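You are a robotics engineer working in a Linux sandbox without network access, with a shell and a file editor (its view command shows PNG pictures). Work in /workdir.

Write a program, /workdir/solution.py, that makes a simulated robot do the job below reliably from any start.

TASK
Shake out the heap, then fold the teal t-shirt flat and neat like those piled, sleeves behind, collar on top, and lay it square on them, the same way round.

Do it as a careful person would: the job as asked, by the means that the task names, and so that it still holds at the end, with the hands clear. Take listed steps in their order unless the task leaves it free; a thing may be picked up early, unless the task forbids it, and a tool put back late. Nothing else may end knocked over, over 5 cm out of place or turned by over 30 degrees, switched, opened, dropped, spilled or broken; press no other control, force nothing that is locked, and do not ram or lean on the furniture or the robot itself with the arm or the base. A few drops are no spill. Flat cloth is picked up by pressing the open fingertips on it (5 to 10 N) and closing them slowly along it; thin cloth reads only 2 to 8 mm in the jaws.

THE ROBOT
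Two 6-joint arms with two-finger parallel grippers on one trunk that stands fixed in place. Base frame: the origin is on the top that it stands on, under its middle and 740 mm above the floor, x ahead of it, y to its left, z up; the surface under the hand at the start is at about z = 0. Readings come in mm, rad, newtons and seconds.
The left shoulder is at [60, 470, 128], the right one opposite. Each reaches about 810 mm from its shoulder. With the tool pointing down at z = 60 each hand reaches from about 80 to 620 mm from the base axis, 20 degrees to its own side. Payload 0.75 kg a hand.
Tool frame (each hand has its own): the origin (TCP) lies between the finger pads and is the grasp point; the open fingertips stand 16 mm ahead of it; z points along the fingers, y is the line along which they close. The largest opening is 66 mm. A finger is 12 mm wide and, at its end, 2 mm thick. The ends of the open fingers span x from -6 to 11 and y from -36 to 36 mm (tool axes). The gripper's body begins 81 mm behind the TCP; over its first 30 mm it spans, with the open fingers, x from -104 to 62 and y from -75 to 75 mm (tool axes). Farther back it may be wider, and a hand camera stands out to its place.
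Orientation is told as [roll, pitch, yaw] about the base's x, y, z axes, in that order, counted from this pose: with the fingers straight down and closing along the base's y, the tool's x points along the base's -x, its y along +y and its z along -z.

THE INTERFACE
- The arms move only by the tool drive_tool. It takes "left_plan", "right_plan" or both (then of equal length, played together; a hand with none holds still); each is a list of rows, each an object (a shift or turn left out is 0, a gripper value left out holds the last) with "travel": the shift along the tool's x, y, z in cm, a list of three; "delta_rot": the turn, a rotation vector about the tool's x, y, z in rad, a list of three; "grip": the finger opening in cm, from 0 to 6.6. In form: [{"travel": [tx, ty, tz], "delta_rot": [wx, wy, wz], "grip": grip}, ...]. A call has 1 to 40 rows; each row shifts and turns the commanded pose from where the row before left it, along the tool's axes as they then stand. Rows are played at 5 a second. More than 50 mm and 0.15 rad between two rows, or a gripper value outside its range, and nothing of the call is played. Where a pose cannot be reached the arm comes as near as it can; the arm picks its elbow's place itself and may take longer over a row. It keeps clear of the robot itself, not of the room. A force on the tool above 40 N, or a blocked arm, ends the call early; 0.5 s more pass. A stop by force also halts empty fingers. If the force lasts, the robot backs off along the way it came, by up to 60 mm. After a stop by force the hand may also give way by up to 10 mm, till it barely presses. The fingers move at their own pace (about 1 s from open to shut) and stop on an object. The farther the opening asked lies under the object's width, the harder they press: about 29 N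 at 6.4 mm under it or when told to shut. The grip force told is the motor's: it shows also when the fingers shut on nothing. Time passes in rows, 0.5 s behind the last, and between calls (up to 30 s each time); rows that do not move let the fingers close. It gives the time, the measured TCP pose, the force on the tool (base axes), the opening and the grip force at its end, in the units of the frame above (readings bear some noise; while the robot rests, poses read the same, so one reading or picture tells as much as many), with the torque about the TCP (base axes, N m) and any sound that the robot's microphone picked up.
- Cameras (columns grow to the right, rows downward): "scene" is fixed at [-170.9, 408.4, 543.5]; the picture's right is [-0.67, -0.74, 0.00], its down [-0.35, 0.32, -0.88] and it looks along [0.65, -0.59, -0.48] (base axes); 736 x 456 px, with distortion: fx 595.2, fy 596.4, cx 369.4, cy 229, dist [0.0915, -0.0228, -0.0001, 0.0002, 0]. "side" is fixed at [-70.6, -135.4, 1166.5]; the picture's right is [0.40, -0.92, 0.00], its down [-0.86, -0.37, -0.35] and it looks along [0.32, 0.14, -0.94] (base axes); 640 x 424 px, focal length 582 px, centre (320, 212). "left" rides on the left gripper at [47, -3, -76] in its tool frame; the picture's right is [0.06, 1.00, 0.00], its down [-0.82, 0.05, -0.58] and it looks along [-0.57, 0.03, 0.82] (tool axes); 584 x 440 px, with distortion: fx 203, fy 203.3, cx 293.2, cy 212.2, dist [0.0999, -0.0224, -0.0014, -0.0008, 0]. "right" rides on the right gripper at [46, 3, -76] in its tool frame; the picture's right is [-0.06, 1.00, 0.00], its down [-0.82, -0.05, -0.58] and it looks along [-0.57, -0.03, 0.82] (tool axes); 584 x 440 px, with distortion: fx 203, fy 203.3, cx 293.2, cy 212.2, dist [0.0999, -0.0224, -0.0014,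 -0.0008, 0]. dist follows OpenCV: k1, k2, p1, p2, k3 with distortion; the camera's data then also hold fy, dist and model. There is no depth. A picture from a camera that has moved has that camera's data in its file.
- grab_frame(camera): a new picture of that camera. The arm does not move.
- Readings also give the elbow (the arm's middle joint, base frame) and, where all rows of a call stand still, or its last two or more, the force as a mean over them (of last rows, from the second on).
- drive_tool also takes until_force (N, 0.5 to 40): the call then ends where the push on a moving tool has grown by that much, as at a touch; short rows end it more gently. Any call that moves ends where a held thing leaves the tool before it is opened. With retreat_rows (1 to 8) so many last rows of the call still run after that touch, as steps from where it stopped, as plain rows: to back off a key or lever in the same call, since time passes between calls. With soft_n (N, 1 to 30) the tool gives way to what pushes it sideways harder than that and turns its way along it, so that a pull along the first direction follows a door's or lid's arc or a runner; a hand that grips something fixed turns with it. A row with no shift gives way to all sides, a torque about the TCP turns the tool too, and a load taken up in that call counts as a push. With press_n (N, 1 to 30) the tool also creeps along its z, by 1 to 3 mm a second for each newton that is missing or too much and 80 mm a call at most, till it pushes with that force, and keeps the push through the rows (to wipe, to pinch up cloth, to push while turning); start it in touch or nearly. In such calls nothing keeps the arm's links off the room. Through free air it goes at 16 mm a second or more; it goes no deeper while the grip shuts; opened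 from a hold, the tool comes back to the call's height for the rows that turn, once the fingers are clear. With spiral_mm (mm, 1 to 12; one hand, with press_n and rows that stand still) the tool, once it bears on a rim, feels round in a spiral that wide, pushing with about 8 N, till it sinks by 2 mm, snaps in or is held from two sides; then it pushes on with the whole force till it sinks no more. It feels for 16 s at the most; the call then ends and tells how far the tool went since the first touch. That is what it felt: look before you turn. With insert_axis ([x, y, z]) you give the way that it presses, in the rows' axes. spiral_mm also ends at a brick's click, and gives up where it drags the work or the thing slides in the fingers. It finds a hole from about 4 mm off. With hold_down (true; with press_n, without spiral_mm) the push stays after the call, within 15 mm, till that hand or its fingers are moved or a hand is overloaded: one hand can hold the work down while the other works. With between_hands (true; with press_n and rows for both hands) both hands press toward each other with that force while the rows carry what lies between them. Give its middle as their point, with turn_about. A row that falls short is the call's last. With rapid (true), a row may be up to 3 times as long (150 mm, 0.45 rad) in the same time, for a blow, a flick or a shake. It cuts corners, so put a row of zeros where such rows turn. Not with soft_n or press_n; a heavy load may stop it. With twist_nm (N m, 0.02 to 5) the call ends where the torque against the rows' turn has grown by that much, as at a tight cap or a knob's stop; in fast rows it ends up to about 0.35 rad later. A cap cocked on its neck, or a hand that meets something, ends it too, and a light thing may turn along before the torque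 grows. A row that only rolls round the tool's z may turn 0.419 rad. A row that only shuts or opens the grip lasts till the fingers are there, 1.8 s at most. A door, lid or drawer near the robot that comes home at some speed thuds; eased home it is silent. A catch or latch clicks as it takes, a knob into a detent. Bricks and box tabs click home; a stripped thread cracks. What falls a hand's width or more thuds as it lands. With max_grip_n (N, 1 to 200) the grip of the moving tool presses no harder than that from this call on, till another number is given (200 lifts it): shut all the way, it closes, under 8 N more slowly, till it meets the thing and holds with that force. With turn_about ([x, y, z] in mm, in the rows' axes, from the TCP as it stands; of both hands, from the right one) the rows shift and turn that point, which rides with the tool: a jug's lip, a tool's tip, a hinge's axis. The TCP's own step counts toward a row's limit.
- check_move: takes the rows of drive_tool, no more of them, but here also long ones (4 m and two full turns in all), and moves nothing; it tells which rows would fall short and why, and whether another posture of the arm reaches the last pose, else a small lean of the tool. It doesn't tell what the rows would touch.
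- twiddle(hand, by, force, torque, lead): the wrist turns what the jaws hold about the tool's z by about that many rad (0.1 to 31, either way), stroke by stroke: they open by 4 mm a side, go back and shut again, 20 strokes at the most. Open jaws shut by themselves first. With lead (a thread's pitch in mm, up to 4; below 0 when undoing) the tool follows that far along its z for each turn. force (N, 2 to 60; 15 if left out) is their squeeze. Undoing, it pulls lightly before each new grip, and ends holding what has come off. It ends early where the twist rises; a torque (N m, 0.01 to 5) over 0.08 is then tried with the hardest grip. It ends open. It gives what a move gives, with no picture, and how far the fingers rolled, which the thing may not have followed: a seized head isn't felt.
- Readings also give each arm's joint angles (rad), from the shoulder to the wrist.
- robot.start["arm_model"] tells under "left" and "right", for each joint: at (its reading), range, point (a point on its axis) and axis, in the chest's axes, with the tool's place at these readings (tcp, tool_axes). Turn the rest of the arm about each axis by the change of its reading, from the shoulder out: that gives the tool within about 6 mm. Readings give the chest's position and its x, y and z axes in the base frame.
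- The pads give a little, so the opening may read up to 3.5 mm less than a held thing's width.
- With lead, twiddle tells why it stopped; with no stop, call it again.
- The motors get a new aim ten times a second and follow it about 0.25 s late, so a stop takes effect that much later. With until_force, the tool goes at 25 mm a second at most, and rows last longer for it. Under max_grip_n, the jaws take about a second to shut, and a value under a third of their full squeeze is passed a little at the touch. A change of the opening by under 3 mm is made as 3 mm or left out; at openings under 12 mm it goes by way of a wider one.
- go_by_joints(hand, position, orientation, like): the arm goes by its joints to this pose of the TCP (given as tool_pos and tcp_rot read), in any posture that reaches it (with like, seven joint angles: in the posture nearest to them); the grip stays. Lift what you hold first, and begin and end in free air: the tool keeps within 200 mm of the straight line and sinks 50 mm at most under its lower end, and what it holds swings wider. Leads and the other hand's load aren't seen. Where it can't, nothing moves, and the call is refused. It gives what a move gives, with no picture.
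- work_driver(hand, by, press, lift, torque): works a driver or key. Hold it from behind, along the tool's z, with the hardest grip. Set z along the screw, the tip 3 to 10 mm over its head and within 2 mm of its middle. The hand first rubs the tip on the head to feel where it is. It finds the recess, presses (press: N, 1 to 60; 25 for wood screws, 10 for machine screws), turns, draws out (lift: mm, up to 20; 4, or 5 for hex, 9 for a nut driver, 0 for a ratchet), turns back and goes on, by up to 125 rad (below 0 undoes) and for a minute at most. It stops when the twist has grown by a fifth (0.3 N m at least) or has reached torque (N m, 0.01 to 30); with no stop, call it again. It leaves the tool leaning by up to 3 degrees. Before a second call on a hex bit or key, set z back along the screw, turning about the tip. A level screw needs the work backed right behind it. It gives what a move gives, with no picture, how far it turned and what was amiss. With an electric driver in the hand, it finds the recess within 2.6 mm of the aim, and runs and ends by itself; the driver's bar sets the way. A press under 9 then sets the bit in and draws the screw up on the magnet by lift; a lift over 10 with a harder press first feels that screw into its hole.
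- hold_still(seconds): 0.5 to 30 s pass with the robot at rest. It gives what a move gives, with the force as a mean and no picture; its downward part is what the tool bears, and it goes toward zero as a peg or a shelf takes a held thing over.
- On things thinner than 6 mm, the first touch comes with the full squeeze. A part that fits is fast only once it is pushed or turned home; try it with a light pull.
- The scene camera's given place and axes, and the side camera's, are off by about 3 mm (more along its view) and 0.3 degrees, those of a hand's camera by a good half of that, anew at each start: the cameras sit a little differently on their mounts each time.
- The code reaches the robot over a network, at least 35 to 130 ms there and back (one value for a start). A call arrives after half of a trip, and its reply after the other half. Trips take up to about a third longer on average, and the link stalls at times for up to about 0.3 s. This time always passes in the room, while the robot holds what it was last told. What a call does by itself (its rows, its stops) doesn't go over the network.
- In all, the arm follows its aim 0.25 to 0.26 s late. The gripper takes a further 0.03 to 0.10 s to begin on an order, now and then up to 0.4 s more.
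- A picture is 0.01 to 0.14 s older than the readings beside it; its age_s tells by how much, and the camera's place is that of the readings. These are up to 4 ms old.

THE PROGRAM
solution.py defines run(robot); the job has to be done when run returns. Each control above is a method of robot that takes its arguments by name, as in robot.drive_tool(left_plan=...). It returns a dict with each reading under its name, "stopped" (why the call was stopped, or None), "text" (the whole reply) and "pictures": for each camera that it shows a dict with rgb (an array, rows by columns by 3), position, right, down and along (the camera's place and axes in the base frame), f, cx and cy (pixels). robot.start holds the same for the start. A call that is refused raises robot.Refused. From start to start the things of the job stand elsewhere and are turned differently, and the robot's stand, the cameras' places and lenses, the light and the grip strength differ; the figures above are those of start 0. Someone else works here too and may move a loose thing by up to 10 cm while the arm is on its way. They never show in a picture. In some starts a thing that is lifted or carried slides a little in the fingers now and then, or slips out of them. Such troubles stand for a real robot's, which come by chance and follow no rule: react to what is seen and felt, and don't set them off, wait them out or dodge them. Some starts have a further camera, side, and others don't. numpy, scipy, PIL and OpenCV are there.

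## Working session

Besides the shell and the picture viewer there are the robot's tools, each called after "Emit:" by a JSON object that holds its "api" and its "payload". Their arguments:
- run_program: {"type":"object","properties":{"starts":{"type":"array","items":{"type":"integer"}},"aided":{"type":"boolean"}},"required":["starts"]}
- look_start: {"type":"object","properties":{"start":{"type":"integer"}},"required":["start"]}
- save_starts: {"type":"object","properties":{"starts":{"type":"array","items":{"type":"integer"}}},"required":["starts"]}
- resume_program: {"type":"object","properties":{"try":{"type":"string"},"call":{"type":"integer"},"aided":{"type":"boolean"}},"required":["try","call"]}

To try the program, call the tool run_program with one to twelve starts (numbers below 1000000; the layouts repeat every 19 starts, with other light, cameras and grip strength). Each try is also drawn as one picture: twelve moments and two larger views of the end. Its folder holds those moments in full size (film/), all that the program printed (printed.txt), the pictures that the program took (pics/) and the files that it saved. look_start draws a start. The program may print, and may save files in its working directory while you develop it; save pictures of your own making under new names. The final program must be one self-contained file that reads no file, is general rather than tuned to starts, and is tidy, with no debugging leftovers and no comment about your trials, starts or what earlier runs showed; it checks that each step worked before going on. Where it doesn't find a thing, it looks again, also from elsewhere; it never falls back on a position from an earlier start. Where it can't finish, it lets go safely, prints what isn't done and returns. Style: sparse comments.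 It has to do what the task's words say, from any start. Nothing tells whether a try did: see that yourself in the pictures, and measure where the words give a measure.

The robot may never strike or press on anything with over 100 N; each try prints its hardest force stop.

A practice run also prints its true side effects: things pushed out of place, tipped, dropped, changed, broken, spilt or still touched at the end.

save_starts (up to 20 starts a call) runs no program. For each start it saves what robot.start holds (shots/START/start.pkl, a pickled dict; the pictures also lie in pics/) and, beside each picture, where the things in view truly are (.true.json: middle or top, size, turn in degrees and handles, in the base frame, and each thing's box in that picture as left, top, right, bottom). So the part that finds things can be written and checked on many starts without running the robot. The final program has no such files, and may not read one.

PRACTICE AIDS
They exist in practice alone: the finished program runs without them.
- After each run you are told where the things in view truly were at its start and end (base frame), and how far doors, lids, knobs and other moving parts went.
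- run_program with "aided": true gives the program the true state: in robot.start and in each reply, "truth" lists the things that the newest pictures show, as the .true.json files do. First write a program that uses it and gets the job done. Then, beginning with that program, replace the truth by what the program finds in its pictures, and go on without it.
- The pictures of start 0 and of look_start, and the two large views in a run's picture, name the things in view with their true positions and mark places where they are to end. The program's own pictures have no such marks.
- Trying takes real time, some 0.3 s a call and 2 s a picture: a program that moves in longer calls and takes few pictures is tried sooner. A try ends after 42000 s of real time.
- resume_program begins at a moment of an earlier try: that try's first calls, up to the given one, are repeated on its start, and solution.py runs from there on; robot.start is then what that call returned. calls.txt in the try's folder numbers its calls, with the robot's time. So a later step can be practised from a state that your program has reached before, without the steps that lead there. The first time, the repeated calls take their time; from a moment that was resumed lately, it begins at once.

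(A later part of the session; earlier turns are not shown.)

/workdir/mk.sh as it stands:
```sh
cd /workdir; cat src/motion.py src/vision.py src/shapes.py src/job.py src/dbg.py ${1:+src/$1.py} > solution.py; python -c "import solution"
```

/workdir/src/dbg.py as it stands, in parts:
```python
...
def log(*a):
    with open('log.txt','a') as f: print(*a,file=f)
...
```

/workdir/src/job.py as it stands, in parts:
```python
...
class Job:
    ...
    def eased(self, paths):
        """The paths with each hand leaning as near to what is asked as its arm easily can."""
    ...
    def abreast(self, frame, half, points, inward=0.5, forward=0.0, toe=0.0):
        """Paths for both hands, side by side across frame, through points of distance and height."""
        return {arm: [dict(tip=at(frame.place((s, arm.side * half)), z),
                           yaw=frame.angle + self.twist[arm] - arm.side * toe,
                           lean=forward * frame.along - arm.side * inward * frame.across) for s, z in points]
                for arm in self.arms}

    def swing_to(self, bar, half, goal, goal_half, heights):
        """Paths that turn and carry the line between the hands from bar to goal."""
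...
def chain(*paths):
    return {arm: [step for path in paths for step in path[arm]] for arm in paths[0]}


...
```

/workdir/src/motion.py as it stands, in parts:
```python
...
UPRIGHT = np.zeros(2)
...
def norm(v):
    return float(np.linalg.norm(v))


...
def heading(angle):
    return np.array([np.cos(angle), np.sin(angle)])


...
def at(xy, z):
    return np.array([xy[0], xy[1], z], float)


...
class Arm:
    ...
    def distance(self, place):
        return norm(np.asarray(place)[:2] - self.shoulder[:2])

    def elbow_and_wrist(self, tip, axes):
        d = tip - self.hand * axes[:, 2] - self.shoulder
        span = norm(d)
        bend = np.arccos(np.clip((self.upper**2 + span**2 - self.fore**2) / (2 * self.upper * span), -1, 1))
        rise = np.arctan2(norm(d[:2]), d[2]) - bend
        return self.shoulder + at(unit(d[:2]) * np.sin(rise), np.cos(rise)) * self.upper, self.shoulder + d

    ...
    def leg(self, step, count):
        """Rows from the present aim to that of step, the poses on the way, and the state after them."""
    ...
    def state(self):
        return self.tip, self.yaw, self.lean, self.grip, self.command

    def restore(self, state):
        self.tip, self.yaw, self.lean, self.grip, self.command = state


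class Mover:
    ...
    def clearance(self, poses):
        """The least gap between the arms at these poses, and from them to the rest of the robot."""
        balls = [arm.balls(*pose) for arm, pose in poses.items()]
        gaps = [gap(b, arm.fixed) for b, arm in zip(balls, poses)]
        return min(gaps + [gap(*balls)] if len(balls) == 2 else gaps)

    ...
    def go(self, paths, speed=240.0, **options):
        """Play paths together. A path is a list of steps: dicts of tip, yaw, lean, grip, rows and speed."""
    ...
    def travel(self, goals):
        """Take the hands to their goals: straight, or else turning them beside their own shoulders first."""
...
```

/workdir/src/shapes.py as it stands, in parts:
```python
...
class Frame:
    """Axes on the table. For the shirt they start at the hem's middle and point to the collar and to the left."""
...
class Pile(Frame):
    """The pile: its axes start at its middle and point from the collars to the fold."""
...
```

```bash
cd /workdir; ls runs/018_start1 runs/018_start1/film; cat runs/018_start1/log.txt | cut -c1-220 | head -150
```

```text
runs/018_start1:
01_close.pkl
02_survey.pkl
03_look.pkl
04_look.pkl
05_look.pkl
06_look.pkl
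07_look.pkl
08_look.pkl
09_look.pkl
10_look.pkl
11_look.pkl
12_look.pkl
13_look.pkl
14_look.pkl
calls.txt
film
film.png
log.txt
pics
printed.txt
solution.py
state.pkl

runs/018_start1/film:
00_0s.png
01_15s.png
02_54s.png
03_80s.png
04_102s.png
05_124s.png
06_148s.png
07_179s.png
08_211s.png
09_264s.png
10_316s.png
11_370s.png
cwd /workdir/runs/018_start1
> survey call 0 []
  go 1 t3 real 2  | l [270. 500. 300.] e [-2.  1. -6.] F [-2. -0. -7.] o 66.0 | r [ 270. -500.  300.] e [-1. -1. -5.] F [ 0. -1. -6.] o 66.0
  go 4 t6 real 5  | l [300. 260. 230.] e [-2.  2.  0.] F [-8.  8. -7.] o 66.0 | r [ 300. -260.  230.] e [-2. -2.  0.] F [-6. -7. -6.] o 66.0
  go 7 t8 real 8  | l [250. 170. 190.] e [-1.  1.  4.] F [ 0. -1.  4.] o 66.0 | r [ 250. -170.  190.] e [ 1. -2.  4.] F [-0. -2.  2.] o 66.0
  go 10 t10 real 10  | l [330. 160. 210.] e [-2.  3. -0.] F [-9.  8. -6.] o 66.0 | r [ 330. -160.  210.] e [-1. -3.  1.] F [-8. -8. -4.] o 66.0
  go 13 t13 real 13  | l [150. 190. 190.] e [ 3. -1. -2.] F [  5. -11.   2.] o 66.0 | r [ 150. -190.  190.] e [ 3.  0. -3.] F [ 4.  7. -0.] o 66.0
  go 16 t15 real 16  | l [200. 160. 200.] e [-0. -1. -1.] F [ 7. -9.  4.] o 66.0 | r [ 200. -160.  200.] e [-0. -0. -2.] F [7. 8. 4.] o 66.0
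  go 19 t17 real 19  | l [300. 230. 340.] e [-2.  0. -4.] F [-3.  3. -8.] o 66.0 | r [ 300. -230.  340.] e [-2. -1. -0.] F [-4. -5. -9.] o 66.0
  go 22 t20 real 23  | l [140. 300. 280.] e [2. 1. 2.] F [ 4. -5.  6.] o 66.0 | r [ 140. -300.  280.] e [1. 1. 1.] F [3. 5. 4.] o 66.0
  go 25 t24 real 26  | l [360. 400. 300.] e [-4.  1. -4.] F [-9.  2. -8.] o 66.0 | r [ 360. -400.  300.] e [-3. -1. -3.] F [-7. -2. -6.] o 66.0
> view_closely call 27 [[543.8 103.1]]
  reg 102(42,7.8) 81(46,7.6) 72(53,6.4) 89(51,7.9) 115(57,3.0) 52(42,5.2) 82(49,9.1) 18(97,31.3) 94(49,7.5) 118(52,7.3) 60(45,7.2) 125(49,8.1) 104(47,6.3) 107(54,5.7) 101(51,5.0) 23(63,16.3) 143(14,4.9) 99(2,0.3) 84(14,4
  go 28 t43 real 135  | l [464. 323. 290.] e [-3.  2. -4.] F [-12.   0.  -9.] o 66.0
  reg 40(1,1.3)
  go 31 t46 real 139  | l [328. 134. 290.] e [-1. -0. -1.] F [-5. 10. -9.] o 66.0
< view_closely 4 views
  dump 1 close calls 33
pile Pile([519.3 134.5],-47.3,221x189x35,fl [548.3 103.8]) station Frame([66.9 -6. ],-32.3) (array([-0.6,  0.2, -0.4,  2.1,  2.3,  0.1]), array([ 4.1, -1.3, -1.5])) (array([ 0. ,  0.2, -0.8, -0.4, -0.1,  2.8]), array([-7
  dump 2 survey calls 33
> observe call 33 []
  reg 69(3,1.5)
  go 34 t54 real 161  | l [188. 125. 360.] e [ 4. -2. -7.] F [-0. -1. -7.] o 66.0 | r [ 170. -243.  360.] e [ 0. -2. -3.] F [ 1. -0. -4.] o 66.0
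< observe Sight(29892,white 800)
  dump 3 look calls 37
> spread call 37 []
< plan_grasps [{left:{yaw:-1.76, lean:[-0.1 -0.3], grip:45.00}, right:{yaw:1.38, lean:[0.1 0.3], grip:45.00}}, 6.09]
> pinch call 37 [{left:G([279.1  48.2],169,sp -0.4), right:G([ 236.1 -173.2],169,sp -0.4)}]
< plan_grasps [{left:{yaw:-1.76, lean:[-0.1 -0.3], grip:45.00}, right:{yaw:1.38, lean:[0.1 0.3], grip:45.00}}, 6.09]
  reg 163(4,2.6) 143(8,3.5)
  go 38 t57 real 166  | l [279.  48. 135.] e [-2.  2.  3.] F [-2.  4.  3.] o 45.0 | r [ 236. -173.  135.] e [0. 3. 4.] F [0. 0. 4.] o 45.0
  reg 25(9,4.2) 22(6,2.2)
  go 42 t59 real 169  | l [279.  48.  40.] e [-0. -1.  5.] F [ 2. -2.  4.] o 45.0 | r [ 236. -173.   40.] e [1. 4. 5.] F [1. 1. 4.] o 45.0
  go 43 t60 real 175  | l [279.  48.  -1.] e [-1. -2.  6.] F [ 2. -3.  5.] o 45.0 | r [ 236. -173.    3.] e [0. 0. 4.] F [1. 0. 5.] o 45.0
  go 44 t61 real 183  | l [279.  48.  -5.] e [-1. -2.  8.] F [ 1. -1. 11.] o 45.2 | r [ 236. -173.    1.] e [ 1. -0.  4.] F [1. 2. 5.] o 45.0
  go 45 t62 real 191  | r [ 236. -173.   -1.] e [ 1. -0.  3.] F [-1.  0.  5.] o 45.0
  go 46 t62 real 199  | r [ 236. -173.   -3.] e [1. 0. 5.] F [ 1.  0. 10.] o 45.0
  go 47 t66 real 238  | l [279.  48.  -5.] e [-7. -3.  8.] F [-4.  4. 10.] o 3.2 | r [ 236. -173.   -3.] e [-3.  2.  5.] F [-6. -6. 13.] o 2.2
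  go 48 t69 real 278  | l [319.  10. 440.] e [ -0.  -1. -11.] F [ 2. -5. -1.] o 3.2 | r [ 210. -215.  440.] e [-2. -5. -1.] F [ -2.  -5. -10.] o 2.0
  go 49 t70 real 291  | l [330.  33. 440.] e [  1.  -2. -10.] F [-1. -1. -6.] o 3.2 | r [ 199. -237.  440.] e [-1. -0. -0.] F [3. 6. 7.] o 2.0
  go 50 t71 real 300  | l [341.  55. 440.] e [ 1. -1. -5.] F [ 12. -13.  15.] o 3.2 | r [ 189. -259.  440.] e [-2. -2.  1.] F [2. 5. 7.] o 2.0
  go 51 t72 real 308  | l [348.  69. 440.] e [ 1. -2. -9.] F [ 4. -5. -2.] o 3.2 | r [ 182. -273.  440.] e [-1. -2.  1.] F [2. 5. 7.] o 2.0
  go 52 t72 real 317  | l [353.  81. 440.] e [ 2. -2. -9.] F [ 6. -6.  1.] o 3.2 | r [ 176. -285.  440.] e [-1. -2.  0.] F [0. 4. 6.] o 2.0
  go 53 t73 real 328  | l [358.  91. 440.] e [ 1. -1. -6.] F [-1. -1. -7.] o 3.2 | r [ 172. -295.  440.] e [-3. -3. -1.] F [ -0.  -3. -11.] o 2.0
  go 54 t75 real 353  | l [358.  91. 440.] e [ 5. -0. -8.] F [ 7. -7.  6.] o 3.2 | r [ 172. -295.  440.] e [-2. -4. -2.] F [-3. -2. -9.] o 2.0
  go 55 t80 real 412  | l [218. 111.  70.] e [1. 1. 5.] F [ 2. -1.  5.] o 3.0 | r [  26. -193.   70.] e [ 1. -2.  2.] F [-1. -0.  6.] o 2.0
  go 56 t82 real 425  | l [218. 111. 160.] e [-2.  3. -8.] F [ 1. -0. -7.] o 44.8 | r [  26. -193.  160.] e [ 2. -4. -6.] F [ 0.  2. -6.] o 45.0
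> observe call 56 []
  go 57 t84 real 427  | l [189. 125. 360.] e [-3.  5. -1.] F [ -2.   9. -11.] o 65.8 | r [ 171. -243.  360.] e [-2. -6. -2.] F [-3. -3. -8.] o 66.0
< observe Sight(80424,white 4284)
  dump 4 look calls 60
< find_hem {left:G([377.8 -25.3],-170,sp 0.0), right:G([ 207.4 -263.2],100,sp 0.0)}
> lay_flat call 60 [{left:G([377.8 -25.3],-170,sp 0.0), right:G([ 207.4 -263.2],100,sp 0.0)}, Frame([66.9 -6. ],-32.3)]
> pinch call 60 [{left:G([377.8 -25.3],-170,sp 0.1), right:G([ 207.4 -263.2],100,sp 0.1)}]
< plan_grasps [{left:{yaw:-1.40, lean:[0. 0.], grip:45.00}, right:{yaw:0.17, lean:[0. 0.], grip:45.00}}, 8.10]
  reg 87(3,1.3) 102(5,2.1)
  go 61 t89 real 433  | l [378. -25. 135.] e [ 1. -3.  4.] F [-1.  2.  3.] o 44.8 | r [ 207. -263.  135.] e [1. 4. 3.] F [-0.  1.  5.] o 45.0
  reg 20(4,2.9) 14(4,1.4)
  go 65 t91 real 437  | l [378. -25.  40.] e [ 1. -2.  1.] F [-10.  13.  -0.] o 44.8 | r [ 207. -263.   40.] e [3. 5. 5.] F [1. 1. 4.] o 45.0
  go 66 t92 real 440  | l [378. -25.  -6.] e [ 2. -4.  9.] F [ 3. -6. 10.] o 44.8 | r [ 207. -263.    3.] e [1. 1. 4.] F [-0.  2.  6.] o 45.0
  go 67 t92 real 445  | r [ 207. -263.    2.] e [1. 1. 4.] F [1. 1. 5.] o 45.0
  go 68 t93 real 449  | r [ 207. -263.    1.] e [0. 0. 4.] F [1. 2. 5.] o 45.0
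  go 69 t94 real 455  | r [ 207. -263.   -1.] e [1. 1. 3.] F [0. 1. 6.] o 45.0
  go 70 t95 real 462  | r [ 207. -263.   -2.] e [1. 1. 3.] F [-0.  0.  6.] o 45.0
  go 71 t96 real 470  | r [ 207. -263.   -3.] e [1. 1. 4.] F [-0. -1.  8.] o 44.8
  go 72 t96 real 478  | r [ 207. -263.   -4.] e [1. 1. 5.] F [ 0. -1. 11.] o 44.8
  go 73 t99 real 506  | l [378. -25.  -6.] e [-4. -7.  8.] F [-11.  15.   4.] o 2.5 | r [ 207. -263.   -4.] e [0. 4. 5.] F [-2. -0. 10.] o 2.5
  go 74 t102 real 538  | l [331.  -0. 485.] e [-1. -6. -8.] F [  8. -13.  12.] o 2.5 | r [ 175. -247.  485.] e [-3. -5. -1.] F [ 1. -2. -9.] o 2.5
  go 75 t103 real 542  | l [331.  -0. 485.] e [-1. -6. -8.] F [ 2. -7.  4.] o 2.5 | r [ 175. -247.  485.] e [-3. -5. -1.] F [ 1. -2. -7.] o 2.5
  go 76 t104 real 554  | l [331.  -0. 485.] e [  2.  -6. -13.] F [ 2. -4. -3.] o 2.5 | r [ 175. -247.  485.] e [-3. -4. -1.] F [ -2.  -2. -13.] o 2.5
  go 77 t112 real 619  | l [162. 107.  15.] e [ 2. -4.  2.] F [ 4. -6.  1.] o 2.5 | r [   6. -140.   15.] e [ 5. -2.  0.] F [ 4. -6.  3.] o 2.5
  go 78 t114 real 633  | l [157. 128. 125.] e [-1.  2. -7.] F [ 1.  0. -6.] o 27.5 | r [ -16. -145.  125.] e [ 2. -2. -8.] F [ 0.  2. -6.] o 28.5
> observe call 78 []
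  go 79 t117 real 636  | l [169. 125. 360.] e [-1.  3. -2.] F [ -4.   8. -11.] o 66.0 | r [ 129. -274.  360.] e [-2. -3. -2.] F [-2. -0. -8.] o 66.0
< observe Sight(137556,white 0)
  dump 5 look calls 82
< shirt_frame Frame([ 64.7 -10.8],-30.5)
< find_hem {left:G([149.  107.2],-76,sp 0.0), right:G([   1.6 -144.9],14,sp 0.0)}
> fold_sides call 82 [Frame([ 64.7 -10.8],-30.5)]
> fold_side call 82 [Frame([ 64.7 -10.8],-30.5), 1]
> fold_over call 82 [[426.5 -17.3], [ 353.8 -140.6], 95, 14]
> pinch call 82 [{right:G([426.5 -17.3],-121,sp 0.0)}]
< plan_grasps [{right:{yaw:-0.53, lean:[0. 0.], grip:45.00}}, 8.92]
  reg 34(7,5.1) 98(4,0.8)
  go 83 t123 real 643  | l [290. 410. 300.] e [ 0. -3.  1.] F [ 2. -0.  6.] o 66.0 | r [427. -17. 135.] e [-2.  1.  0.] F [-11. -14.  -3.] o 45.0
  reg -
  go 86 t124 real 645  | r [427. -17.  40.] e [0. 2. 3.] F [-6. -6.  1.] o 45.0
  go 87 t125 real 650  | r [427. -17.  -6.] e [0. 2. 7.] F [ 0.  2. 10.] o 45.2
  go 88 t128 real 680  | r [427. -17.  -6.] e [1. 2. 7.] F [-0. -1.  8.] o 3.0
  go 89 t131 real 713  | r [ 354. -141.   18.] e [0. 2. 4.] F [1. 1. 5.] o 2.8
  go 90 t134 real 730  | r [ 341. -162.  128.] e [-2. -1. -8.] F [ 1.  2. -7.] o 27.8
> observe call 90 [[ 254.2 -122.5], 5.00]
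  go 91 t137 real 732  | l [198.  70. 360.] e [ 2. -1. -1.] F [ -4.  12. -13.] o 66.0 | r [ 157. -297.  360.] e [ 1. -3. -4.] F [ 2. -0. -4.] o 65.8
< observe Sight(121964,white 0)
  dump 6 look calls 94
> fold_over call 94 [[173.5  94.1], [100.3  29.9], 36.96, 12]
> pinch call 94 [{left:G([173.5  94.1],-139,sp 0.2)}]
< plan_grasps [{left:{yaw:-0.85, lean:[0. 0.], grip:45.00}}, 3.17]
  reg 26(4,3.1) 76(6,2.7)
  go 95 t140 real 736  | l [173.  94. 135.] e [ 2. -3.  4.] F [ 1. -2.  6.] o 45.0 | r [ 290. -410.  300.] e [-4.  2. -3.] F [-6. -0. -5.] o 65.8
  reg 27(1,0.3)
  go 98 t142 real 739  | l [173.  94.  40.] e [ 2. -4.  6.] F [ 1. -3.  4.] o 45.0
  go 99 t143 real 741  | l [173.  94.   0.] e [ 1. -1.  4.] F [ 1. -2.  5.] o 45.0
  go 100 t144 real 746  | l [173.  94.  -3.] e [ 1. -2.  5.] F [-1.  2.  8.] o 45.0
  go 101 t144 real 751  | l [173.  94.  -4.] e [ 1. -2.  7.] F [-2.  4.  8.] o 45.0
  go 102 t145 real 755  | l [173.  94.  -6.] e [ 1. -2.  8.] F [-1.  6. 12.] o 45.0
  go 103 t148 real 773  | l [173.  94.  -6.] e [-4. -5.  8.] F [-2.  0. 11.] o 3.0
  go 104 t150 real 792  | l [100.  30.  16.] e [0. 4. 1.] F [ 0. 16. -1.] o 3.0
  go 105 t152 real 805  | l [ 82.  13. 126.] e [ -1.   2. -13.] F [-1.  1. -6.] o 28.0
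> observe call 105 [[ 254.2 -122.5], 5.00]
  go 106 t154 real 807  | l [198.  70. 360.] e [-2.  1. -9.] F [-0. -1. -6.] o 66.0 | r [ 157. -297.  360.] e [-2. -0. -4.] F [ 1.  1. -4.] o 65.8
< observe Sight(115984,white 0)
  dump 7 look calls 109
> fold_over call 109 [[444.8 -95.3], [ 419.4 -138.4], 20.00, 12]
> pinch call 109 [{right:G([444.8 -95.3],-121,sp 0.0)}]
< plan_grasps [{right:{yaw:-0.53, lean:[0. 0.], grip:45.00}}, 7.75]
  reg 79(3,3.1) 77(6,3.8)
  go 110 t159 real 812  | l [290. 410. 300.] e [ 3.  1. -1.] F [ 6. -2.  6.] o 66.0 | r [445. -95. 135.] e [0. 5. 0.] F [-14. -13.  -4.] o 44.8
  reg -
  go 113 t161 real 815  | r [445. -95.  40.] e [1. 5. 4.] F [2. 2. 4.] o 44.8
  go 114 t162 real 822  | r [445. -95.  -5.] e [-0.  2.  8.] F [ 3.  3. 11.] o 44.8
  go 115 t164 real 851  | r [445. -95.  -5.] e [2. 1. 7.] F [1. 2. 8.] o 2.8
  go 116 t166 real 871  | r [ 419. -138.   16.] e [-2.  0. -5.] F [10.  8. -2.] o 2.5
  go 117 t168 real 891  | r [ 407. -160.  126.] e [ -3.  -3. -11.] F [ 2.  2. -6.] o 27.5
> observe call 117 [[ 254.2 -122.5], 5.00]
  go 118 t172 real 894  | l [198.  70. 360.] e [-1.  3. -1.] F [ -4.  12. -11.] o 66.0 | r [ 157. -297.  360.] e [-1. -5. -4.] F [ 2. -0. -6.] o 65.5
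< observe Sight(108720,white 0)
  dump 8 look calls 121
> fold_side call 121 [Frame([ 62.1 -13.2],-28.3), -1]
> fold_over call 121 [[ 232.9 -360.5], [ 345.  -152.3], 95, 14]
> pinch call 121 [{right:G([ 232.9 -360.5],62,sp -0.3)}]
< plan_grasps [{right:{yaw:-0.49, lean:[0. 0.], grip:45.00}}, 7.18]
  reg 85(4,3.3) 74(6,3.2)
  go 122 t177 real 900  | l [290. 410. 300.] e [ 3. -3. -2.] F [ 8. -3.  8.] o 66.0 | r [ 233. -360.  135.] e [1. 3. 1.] F [ 0. -0.  4.] o 44.5
  reg -
  go 125 t179 real 902  | r [ 233. -360.   40.] e [3. 3. 2.] F [ 1. -1.  4.] o 44.5
  go 126 t180 real 907  | r [ 233. -360.    3.] e [1. 1. 2.] F [1. 1. 5.] o 44.5
  go 127 t181 real 913  | r [ 233. -360.    2.] e [0. 1. 1.] F [0. 1. 5.] o 44.5
  go 128 t181 real 919  | r [ 233. -360.    1.] e [0. 1. 2.] F [-1.  0.  8.] o 44.5
  go 129 t182 real 924  | r [ 233. -360.    0.] e [0. 1. 2.] F [1. 1. 6.] o 44.5
  go 130 t183 real 931  | r [ 233. -360.   -1.] e [2. 2. 3.] F [-1. -2. 14.] o 44.2
  go 131 t185 real 954  | r [ 233. -360.   -1.] e [3. 4. 3.] F [ 2.  2. 12.] o 3.0
  go 132 t188 real 983  | r [ 345. -152.   18.] e [-2. -2.  1.] F [ -9. -12.  -0.] o 2.0
  go 133 t191 real 999  | r [ 357. -130.  128.] e [ -1.  -0. -13.] F [ 2.  2. -5.] o 28.0
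> observe call 133 [[ 255.8 -117.5], 5.00]
  go 134 t194 real 1001  | l [197.  74. 360.] e [ 1.  1. -0.] F [ -3.  12. -11.] o 66.0 | r [ 159. -292.  360.] e [-1. -1. -4.] F [ 1.  1. -6.] o 66.0
< observe Sight(82172,white 0)
  dump 9 look calls 137
> fold_over call 137 [[  43.7 -122.2], [ 45.7 -64.8], 20.61, 12]
> pinch call 137 [{right:G([  43.7 -122.2],88,sp 0.0)}]
```

View /workdir/start0/pics/000_side.png

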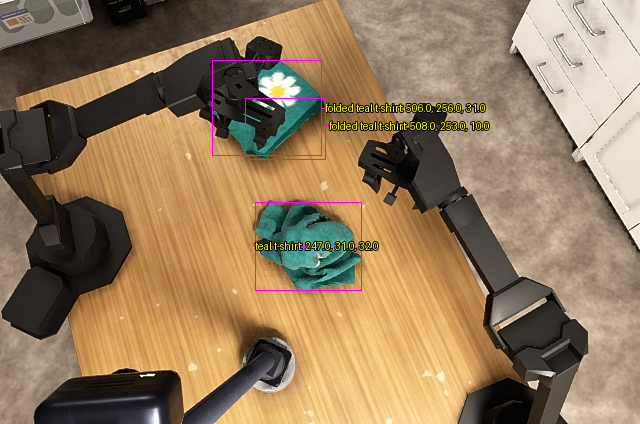

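```bash
cd /workdir; python fv.py 1.0 7 018_start1 018_start5 018_start13 018_start6
```

```text
(no output)
```

View /workdir/v/a.png

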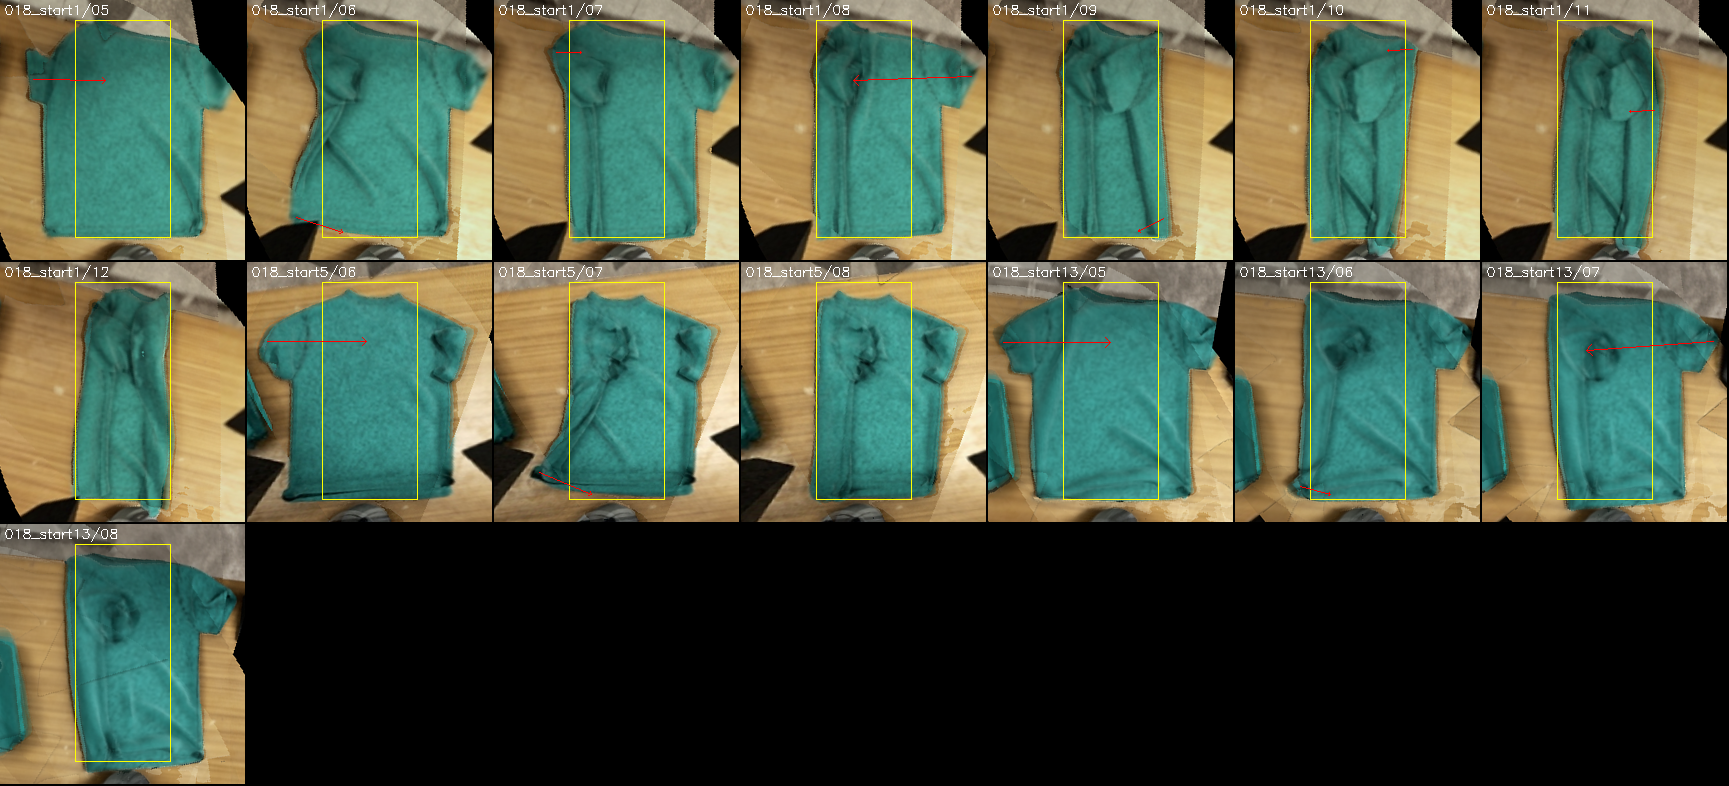

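```bash
cd /workdir; head -c 1500 runs/018_start13/calls.txt; echo; grep -n "SETBACK\|PRINT" runs/018_start13/log.txt | head; grep -n -B12 -A8 "does not get" runs/018_start13/log.txt | cut -c1-220 | head -80
```

```text
1 1.4 s drive_tool
2 1.5 s grab_frame
3 1.6 s grab_frame
4 4.3 s drive_tool
5 4.4 s grab_frame
6 4.5 s grab_frame
7 6.9 s drive_tool
8 7.0 s grab_frame
9 7.0 s grab_frame
10 8.7 s drive_tool
11 8.7 s grab_frame
12 8.8 s grab_frame
13 11.4 s drive_tool
14 11.5 s grab_frame
15 11.6 s grab_frame
16 14.2 s drive_tool
17 14.3 s grab_frame
18 14.4 s grab_frame
19 16.4 s drive_tool
20 16.5 s grab_frame
21 16.6 s grab_frame
22 19.4 s drive_tool
23 19.4 s grab_frame
24 19.6 s grab_frame
25 23.2 s drive_tool
26 23.2 s grab_frame
27 23.4 s grab_frame
28 41.6 s drive_tool
29 41.7 s grab_frame
30 42.0 s grab_frame
31 45.2 s drive_tool
32 45.3 s grab_frame
33 45.7 s grab_frame
34 54.7 s drive_tool
35 54.7 s grab_frame
36 55.2 s grab_frame
37 55.6 s grab_frame
38 58.4 s drive_tool
39 58.5 s grab_frame
40 58.6 s grab_frame
41 58.9 s grab_frame
42 60.4 s drive_tool
43 61.5 s drive_tool
44 62.3 s drive_tool
45 69.1 s drive_tool
46 72.5 s drive_tool
47 73.5 s drive_tool
48 74.5 s drive_tool
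49 75.4 s drive_tool
50 76.2 s drive_tool
51 77.2 s drive_tool
52 79.2 s drive_tool
53 83.8 s drive_tool
54 85.4 s drive_tool
55 87.4 s drive_tool
56 87.5 s grab_frame
57 87.8 s grab_frame
58 88.2 s grab_frame
59 92.5 s drive_tool
60 92.6 s grab_frame
61 92.8 s grab_frame
62 93.1 s grab_frame
63 94.8 s drive_tool
64 96.1 s drive_tool
65 96.9 s drive_tool
66 97.7 s drive_tool
67 100.2 s drive_tool
68 103.4 s drive_tool
69 104.2 s drive_tool
70 106.1 s drive_tool
71 112.7 s drive_tool
72 114.9 s drive_tool
73 
156:  SETBACK pinch a hand has no cloth
157:PRINT a hand has no cloth
204:  SETBACK pinch stopped in row 3 (right hand): the force on the tool passed its limit at 49 N (the readings are from after the stop)
205:PRINT stopped in row 3 (right hand): the force on the tool passed its limit at 49 N (the readings are from after the stop)
```

```bash
cd /workdir; grep -n -A45 "> turn_over" runs/018_start4/log.txt | cut -c1-240 | head -90; cat fake.py fake2.py st.py
```

```text
70:> turn_over call 76 [{left:G([ 89.1 128.7],-38,sp 0.0), right:G([ 128.  -135.3],52,sp 0.0)}]
71-> lay_flat call 76 [{left:G([ 89.1 128.7],-38,sp 0.0), right:G([ 128.  -135.3],52,sp 0.0)}, Frame([280.   0.],90.0), 190]
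72-> pinch call 76 [{left:G([ 89.1 128.7],-38,sp 0.7), right:G([ 128.  -135.3],52,sp 0.7)}]
73-< plan_grasps [{left:{yaw:-2.24, lean:[0. 0.], grip:45.00}, right:{yaw:2.48, lean:[0. 0.], grip:45.00}}, 11.13]
74-  reg 132(4,1.5) 178(2,0.9)
75-  go 77 t130 real 669  | l [ 89. 129. 135.] e [ 7. -0. -1.] F [ 1. -1.  4.] o 45.1 | r [ 128. -135.  135.] e [ 3. -1. -2.] F [-0.  0.  5.] o 45.1
76-  reg - 19(3,0.7)
77-  go 81 t132 real 673  | l [ 89. 129.  40.] e [ 6. -1.  0.] F [-0. -2.  6.] o 45.1 | r [ 128. -135.   40.] e [ 3. -0. -0.] F [-0.  1.  6.] o 45.1
78-  go 82 t133 real 678  | l [ 89. 129.   2.] e [ 3. -0.  1.] F [ 0. -2. 11.] o 44.8 | r [ 128. -135.    2.] e [ 3. -0.  1.] F [2. 0. 8.] o 44.8
79-  go 83 t134 real 687  | r [ 128. -135.    0.] e [3. 1. 2.] F [ 1.  1. 11.] o 44.8
80-  go 84 t136 real 719  | l [ 89. 129.   2.] e [ 5. -1.  2.] F [1. 3. 8.] o 2.5 | r [ 128. -135.    0.] e [4. 4. 2.] F [ 2.  3. 11.] o 2.8
81-  go 85 t141 real 760  | l [280. 147. 485.] e [-1. -7. -9.] F [ 4. -5.  3.] o 2.5 | r [ 334. -115.  485.] e [  2.   8. -11.] F [10. 12. 16.] o 2.5
82-  go 86 t142 real 766  | l [277. 159. 485.] e [-0. -9. -8.] F [ 1. -0. -9.] o 2.5 | r [ 336. -127.  485.] e [  1.  10. -11.] F [6. 8. 6.] o 2.5
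83-  go 87 t143 real 779  | l [280. 147. 485.] e [-3. -5. -9.] F [ 1. -3. -3.] o 2.5 | r [ 334. -115.  485.] e [  3.  10. -12.] F [4. 5. 2.] o 2.5
84-  go 88 t150 real 841  | l [147.  20.  15.] e [ 1. 58. 39.] F [-0. 14. -0.] o 2.5 | r [413.  20.  15.] e [-2. 75. 54.] F [-10. -12.  -0.] o 2.2
85-  go 89 t151 real 856  | l [131.   4. 125.] e [  2.  57. -53.] F [-0. 16. -2.] o 28.3 | r [429.   4. 125.] e [-14.  83. -63.] F [17. 21. -3.] o 28.3
86-> observe call 89 [[280.  80.]]
87-  go 90 t156 real 860  | l [182. 254. 360.] e [  2.  48. -52.] F [ 0. -2. -7.] o 66.1 | r [ 206. -106.  360.] e [-52.  89. -94.] F [-0.  5. -4.] o 66.1
88-< observe Sight(52268,white 0)
89-  dump 6 look calls 93
90-  SETBACK turn_over the hem is not seen
91-PRINT the hem is not seen
92-> recover call 93 []
93-  reg 158(2,0.9) 121(4,1.3)
94-  go 94 t159 real 864  | l [182. 254. 360.] e [ -1.   3. -25.] F [ -2.   5. -10.] o 40.0 | r [ 206. -106.  360.] e [ -2.   3. -22.] F [ 1.  3. -4.] o 40.0
95-> observe call 94 []
96-  go 95 t160 real 865  | l [172. 298. 360.] e [ -0.  -0. -20.] F [ 2. -6.  6.] o 66.1 | r [209. -67. 360.] e [ -2.  -2. -12.] F [ -3. -10. -11.] o 66.1
97-< observe Sight(52344,white 0)
98-  dump 7 look calls 98
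99-> spread call 98 []
100-< plan_grasps [{left:{yaw:-3.01, lean:[-0.3 -0. ], grip:45.00}, right:{yaw:0.13, lean:[0. 0.], grip:45.00}}, 19.74]
101-> pinch call 98 [{left:G([468.8 139.3],98,sp 1.6), right:G([108.8  91.7],98,sp 1.6)}]
102-< plan_grasps [{left:{yaw:-3.01, lean:[-0.3 -0. ], grip:45.00}, right:{yaw:0.13, lean:[0. 0.], grip:45.00}}, 19.74]
103-  reg 198(2,0.6) 253(2,0.9)
104-  go 99 t166 real 872  | l [469. 139. 135.] e [ -2.   2. -23.] F [-18.  12.  -4.] o 45.1 | r [109.  92. 135.] e [-2.  6. -8.] F [ 1. -4.  2.] o 45.1
105-  reg 20(3,0.6) 13(2,1.1)
106-  go 103 t168 real 876  | l [469. 139.  40.] e [  0.  -1. -17.] F [ 0. -2.  4.] o 45.1 | r [109.  92.  40.] e [-2. 11. -3.] F [1. 0. 4.] o 45.1
107-  go 104 t170 real 888  | l [469. 139.  -3.] e [ 1. -2.  5.] F [ 2. -1. 33.] o 46.5 | r [109.  92.  -6.] e [-2.  4.  7.] F [-2.  7. 17.] o 45.4
108-  go 105 t172 real 920  | l [469. 139.  -3.] e [3. 1. 6.] F [-15.  13.  30.] o 7.8 | r [109.  92.  -6.] e [-2.  8.  8.] F [-2.  8. 12.] o 2.2
109-  go 106 t177 real 967  | l [277. 163. 440.] e [  1.  -1. -26.] F [ 8. -8. 12.] o 2.8 | r [ 337. -131.  440.] e [  4. -10. -15.] F [-3. -3. -7.] o 2.0
110-  go 107 t178 real 975  | l [277. 163. 440.] e [  1.  -1. -26.] F [ 5. -5.  7.] o 2.8 | r [ 337. -131.  440.] e [  4.  -9. -15.] F [-4. -3. -7.] o 2.0
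111-  go 108 t179 real 986  | l [272. 187. 440.] e [  2.  -4. -24.] F [  7. -10.  10.] o 2.8 | r [ 342. -155.  440.] e [  7.  -5. -17.] F [11.  9. 11.] o 2.0
112-  go 109 t180 real 992  | l [268. 202. 440.] e [  2.  -3. -24.] F [ 6. -9. 11.] o 2.8 | r [ 345. -170.  440.] e [  7.  -6. -17.] F [10.  9. 11.] o 2.0
113-  go 110 t180 real 1000  | l [266. 215. 440.] e [  2.  -3. -24.] F [ 7. -8. 10.] o 2.8 | r [ 348. -183.  440.] e [  7.  -7. -18.] F [ 1.  3. -4.] o 2.0
114-  go 111 t181 real 1008  | l [264. 226. 440.] e [  1.  -3. -24.] F [ 7. -9. 10.] o 2.8 | r [ 350. -194.  440.] e [  6.  -5. -18.] F [5. 5. 2.] o 2.0
115-  go 112 t183 real 1023  | l [264. 226. 440.] e [  3.  -4. -28.] F [-0. -2. -7.] o 2.8 | r [ 350. -194.  440.] e [  9.  -9. -20.] F [ 4.  3. -0.] o 2.0
"""dry run of single steps on dumped states with an ideal robot"""
from dv import *
import traceback
class Fake:
    def __init__(s,start): s.start=start;s.job=None
    def drive_tool(s,**k):
        r=dict(s.start,stopped=None)
        for a in s.job.arms:
            tip,ax=a.command
            r[a.name+'_tool_pos']=tip-S.TIP*ax[:,2];r[a.name+'_tcp_rot']=S.Rot.from_matrix(ax@S.FINGERS_DOWN).as_euler('xyz')
            r[a.name+'_opening']=a.grip or 3.;r[a.name+'_wrist_force']=[0,0,12]
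        return r
def job_from(f):
    r=Fake(pickle.load(open('/workdir/shots/0/start.pkl','rb')));j=r.job=S.Job(r)
    d=load(f);st=pickle.load(open(os.path.dirname(f)+'/state.pkl','rb'))
    j.pile=d['pile'];j.table=S.depth_inside(st['table']);j.station=d['station'];j.sight=S.Sight(d['views'],d['height'],j.pile)
    j.eyes.glance=lambda arms:d['views']
    return j
if __name__=='__main__':
    np.set_printoptions(precision=1,suppress=True)
    for f in [f for a in sys.argv[1:] for f in sorted(glob.glob('runs/'+a+'*.pkl'))]:
        j=job_from(f);j.plan_station();pg=j.plan_grasps;costs=[]
        def spy(g): r=pg(g);costs.append(round(r[1]) if r[0] else -1);return r
        j.plan_grasps=spy
        try:
            j.observe();hem=j.find_hem();fr=j.shirt_frame()
            what='flat' if fr else 'hem' if hem else 'spread'
            j.lay_flat(hem,j.station) if hem else j.spread()
            print(f[9:-4],what,'ok',costs)
        except S.Setback as e: print(f[9:-4],what,e,costs,[x.name for x in traceback.extract_tb(e.__traceback__)][1:4])
from fake import *
import time
np.set_printoptions(precision=1,suppress=True)
for f in [f for a in sys.argv[1:] for f in sorted(glob.glob('runs/'+a+'*.pkl'))]:
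    j=job_from(f);t=time.time();j.observe=lambda *a:j.sight;j.view_closely=lambda c:0
    try:
        hem=j.find_hem();fr=j.shirt_frame()
        what='flat' if fr else 'hem' if hem else 'spread'
        if hem and S.area(j.sight.cloth)>1e5 and S.area(j.sight.white)>1000: what='turn';j.turn_over(hem)
        elif fr:
            for side in (1,-1):
                j.fold_over(fr.place((315,side*200)),fr.place((315,side*10)),95,14)
                j.fold_over(fr.place((45,side*146)),fr.place((10,side*50)),40,12)
            j.sight.points=j.sight.points[abs(fr.coords(j.sight.points)[:,1])<95]
            j.fold_half(fr);j.stack(S.Frame(fr.place((170,0)),fr.angle))
        elif hem: j.lay_flat(hem,j.station)
        else: j.spread()
        print(f[9:-4],what,'ok','%.1fs'%(time.time()-t))
    except S.Setback as e: print(f[9:-4],what,e,[x.name+':'+str(x.lineno) for x in traceback.extract_tb(e.__traceback__)][0:4])
from dv import *
import time
start=pickle.load(open('shots/0/start.pkl','rb'))
class R: pass
r=R();r.start=start
T=pickle.load(open('tables.pkl','rb'));P=pickle.load(open('piles.pkl','rb'))
np.set_printoptions(precision=0,suppress=True)
ims=[]
for k in range(19):
    j=S.Job(r);tm=S.hull(np.array(T[k]));j.table=S.depth_inside(tm);j.pile=S.Pile(P[k][0],P[k][1]-np.pi/2,222,187,36)
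    t=time.time();j.plan_station();f=j.station
    o=f.place(S.SHIRT_OUTLINE)
    print(k,f.origin,'%.0f'%np.degrees(f.angle),'awk %.0f'%j.awkwardness(f),'edge %.0f'%S.sample(j.table,o).min(),'pile %.0f'%S.sample(S.depth_inside(~j.pile.footprint()),o).min(),
      'short',[round(a.distance(f.place((424,143*a.side)))-a.reach(445)) for a in j.arms],'half',[round(a.distance(f.place((360,70*a.side)))) for a in j.arms],'%.1fs'%(time.time()-t))
    c=Canvas(np.dstack([tm*90+j.open_top()*60]*3).astype(np.uint8),(-300,700,-600,600),0.55);c.line(o,(255,255,255));c.dot(j.pile.flower,(255,255,0));c.text(str(k));ims.append(c.im)
sheet(ims,5)
```

```bash
cd /workdir; sed -n 140,160p runs/018_start13/log.txt | cut -c1-200; cat > src/e12.py <<'EOF'

def experiment(robot):
    j=Job(robot);m=j.mover;j.pile=Pile((600,400),0);j.station=Frame((60,0),0)
    def say(t): log('TEXT',t,repr(m.reply['text'][:700]))
    m.travel({a:dict(tip=a.home,yaw=0.,lean=UPRIGHT) for a in j.arms});say('home')
    r=j.right
    for d,az in ((135,0.3),(135,0.9),(160,0.6),(110,0.6)):
      for yawo in (-1.57,0,1.57,2.6):
        for ln in (-0.4,0,0.3):
            place=r.shoulder[:2]+d*heading(az)
            st=r.state()
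            rows=[]
            for step in (dict(tip=at(place,135),yaw=az+yawo,lean=ln*heading(az)),dict(tip=at(place,70)),dict(tip=at(place,10))):
                rr,poses,s2=r.leg(step,1);rows+=rr;r.restore(s2)
            cl=m.clearance({r:r.command});w=r.elbow_and_wrist(*r.command)[1]
            r.restore(st)
            t=robot.check_move(right_plan=rows)
            log(d,az,yawo,ln,'clear %.0f wristd %.0f span %.0f'%(cl,r.distance(w),norm(w-r.shoulder)),repr(t['text'][:400]), list(t.keys()) if d==110 else '')
    # crosswise lay
    frame=Frame((280,0),np.pi/2);j.twist={j.left:-np.pi/2,j.right:np.pi/2};half=133
    m.travel({a:dict(tip=at((280,146*a.side),485),yaw=j.twist[a],lean=UPRIGHT) for a in j.arms})
    middle=Frame((280,0),0)
    p=chain(j.swing_to(middle, half, Frame(frame.place((190, 0)), frame.angle), half, (485, 450)),
                         j.abreast(frame, half, [(190, 380), (190, 290)]),
                         j.abreast(frame, half, [(184, 180)], 0.45, 0.3, 0.2),
                         j.abreast(frame, half, [(72, 140), (30, 130), (20, 125)], 0.42, 0.42, 0.7))
    m.go(j.eased(p));say('cross')
    m.go({a:[dict(tip=a.tip+[0,0,100])] for a in j.arms});say('up')
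EOF
./mk.sh e12
```

```text
  go 144 t196 real 860  | r [ 175. -395.   -2.] e [-1.  2. 89.] F [ 0. -1.  5.] o 44.9
  go 145 t197 real 860  | r [ 175. -395.   -3.] e [-1.  2. 90.] F [ 1. -1.  5.] o 44.9
  go 146 t198 real 861  | r [ 175. -395.   -4.] e [-1.  2. 91.] F [-0.  0.  4.] o 44.9
  go 147 t199 real 862  | r [ 175. -395.   -6.] e [-1.  2. 92.] F [-1. -1.  4.] o 44.9
  go 148 t199 real 862  | r [ 175. -395.   -7.] e [-1.  2. 93.] F [ 0. -1.  4.] o 44.9
  go 149 t200 real 863  | r [ 175. -395.   60.] e [-4.  2. 89.] F [ 0.  1. -5.] o 44.9
  go 150 t201 real 864  | r [ 181. -392.   40.] e [-4.  2. 95.] F [ 1. -1.  4.] o 44.9
  go 151 t202 real 864  | r [ 181. -392.    3.] e [-2.  4. 84.] F [1. 0. 4.] o 44.9
  go 152 t203 real 865  | r [ 181. -392.    2.] e [-2.  4. 83.] F [0. 1. 4.] o 44.9
  go 153 t204 real 865  | r [ 181. -392.    1.] e [-2.  4. 85.] F [-0.  1.  3.] o 44.9
  go 154 t205 real 866  | r [ 181. -392.   -1.] e [-2.  4. 86.] F [0. 1. 4.] o 44.9
  go 155 t205 real 867  | r [ 181. -392.   -2.] e [-2.  4. 87.] F [-0.  0.  3.] o 44.9
  go 156 t206 real 867  | r [ 181. -392.   -3.] e [-2.  4. 88.] F [ 0. -0.  3.] o 44.9
  go 157 t207 real 868  | r [ 181. -392.   -4.] e [-3.  4. 89.] F [0. 0. 4.] o 44.9
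  go 158 t208 real 868  | r [ 181. -392.   -6.] e [-3.  4. 90.] F [-1. -0.  3.] o 44.9
  go 159 t208 real 869  | r [ 181. -392.   -7.] e [-3.  4. 92.] F [-0.  0.  3.] o 44.9
  SETBACK pinch a hand has no cloth
PRINT a hand has no cloth
> recover call 159 []
  go 160 t210 real 870  | l [290. 410. 300.] e [-1.  1.  0.] F [ 1. -0.  1.] o 39.8 | r [ 181. -392.  140.] e [-5. -0. 88.] F [-4. -2. -5.] o 39.8
> observe call 160 []
```

Emit:
{"api": "run_program", "payload": {"starts": [4]}}

```text
start 4: the program ran to its end; ended at 17 s after 53 calls; force stops 0; side effects: none; picture: runs/019_start4/film.png
truly, at the start (base frame, mm): teal t-shirt middle [248.0, -155.0, 32.0], its own corners (two of the hem, then the upper outer ends) [[174.0, -127.0, 1.0], [244.0, -149.0, 1.0], [254.0, -265.0, 1.0], [229.0, -62.0, 1.0]], the middle of its top edge [316.0, -209.0, 5.0], 20% lying open; folded teal t-shirt middle [301.0, -481.0, 31.0], turned -92.0 degrees; folded teal t-shirt middle [299.0, -481.0, 10.0], turned -95.0 degrees
truly, at the end (base frame, mm): teal t-shirt middle [248.0, -155.0, 32.0], its own corners (two of the hem, then the upper outer ends) [[174.0, -127.0, 1.0], [244.0, -149.0, 1.0], [254.0, -265.0, 1.0], [229.0, -62.0, 1.0]], the middle of its top edge [316.0, -209.0, 5.0], 20% lying open
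```

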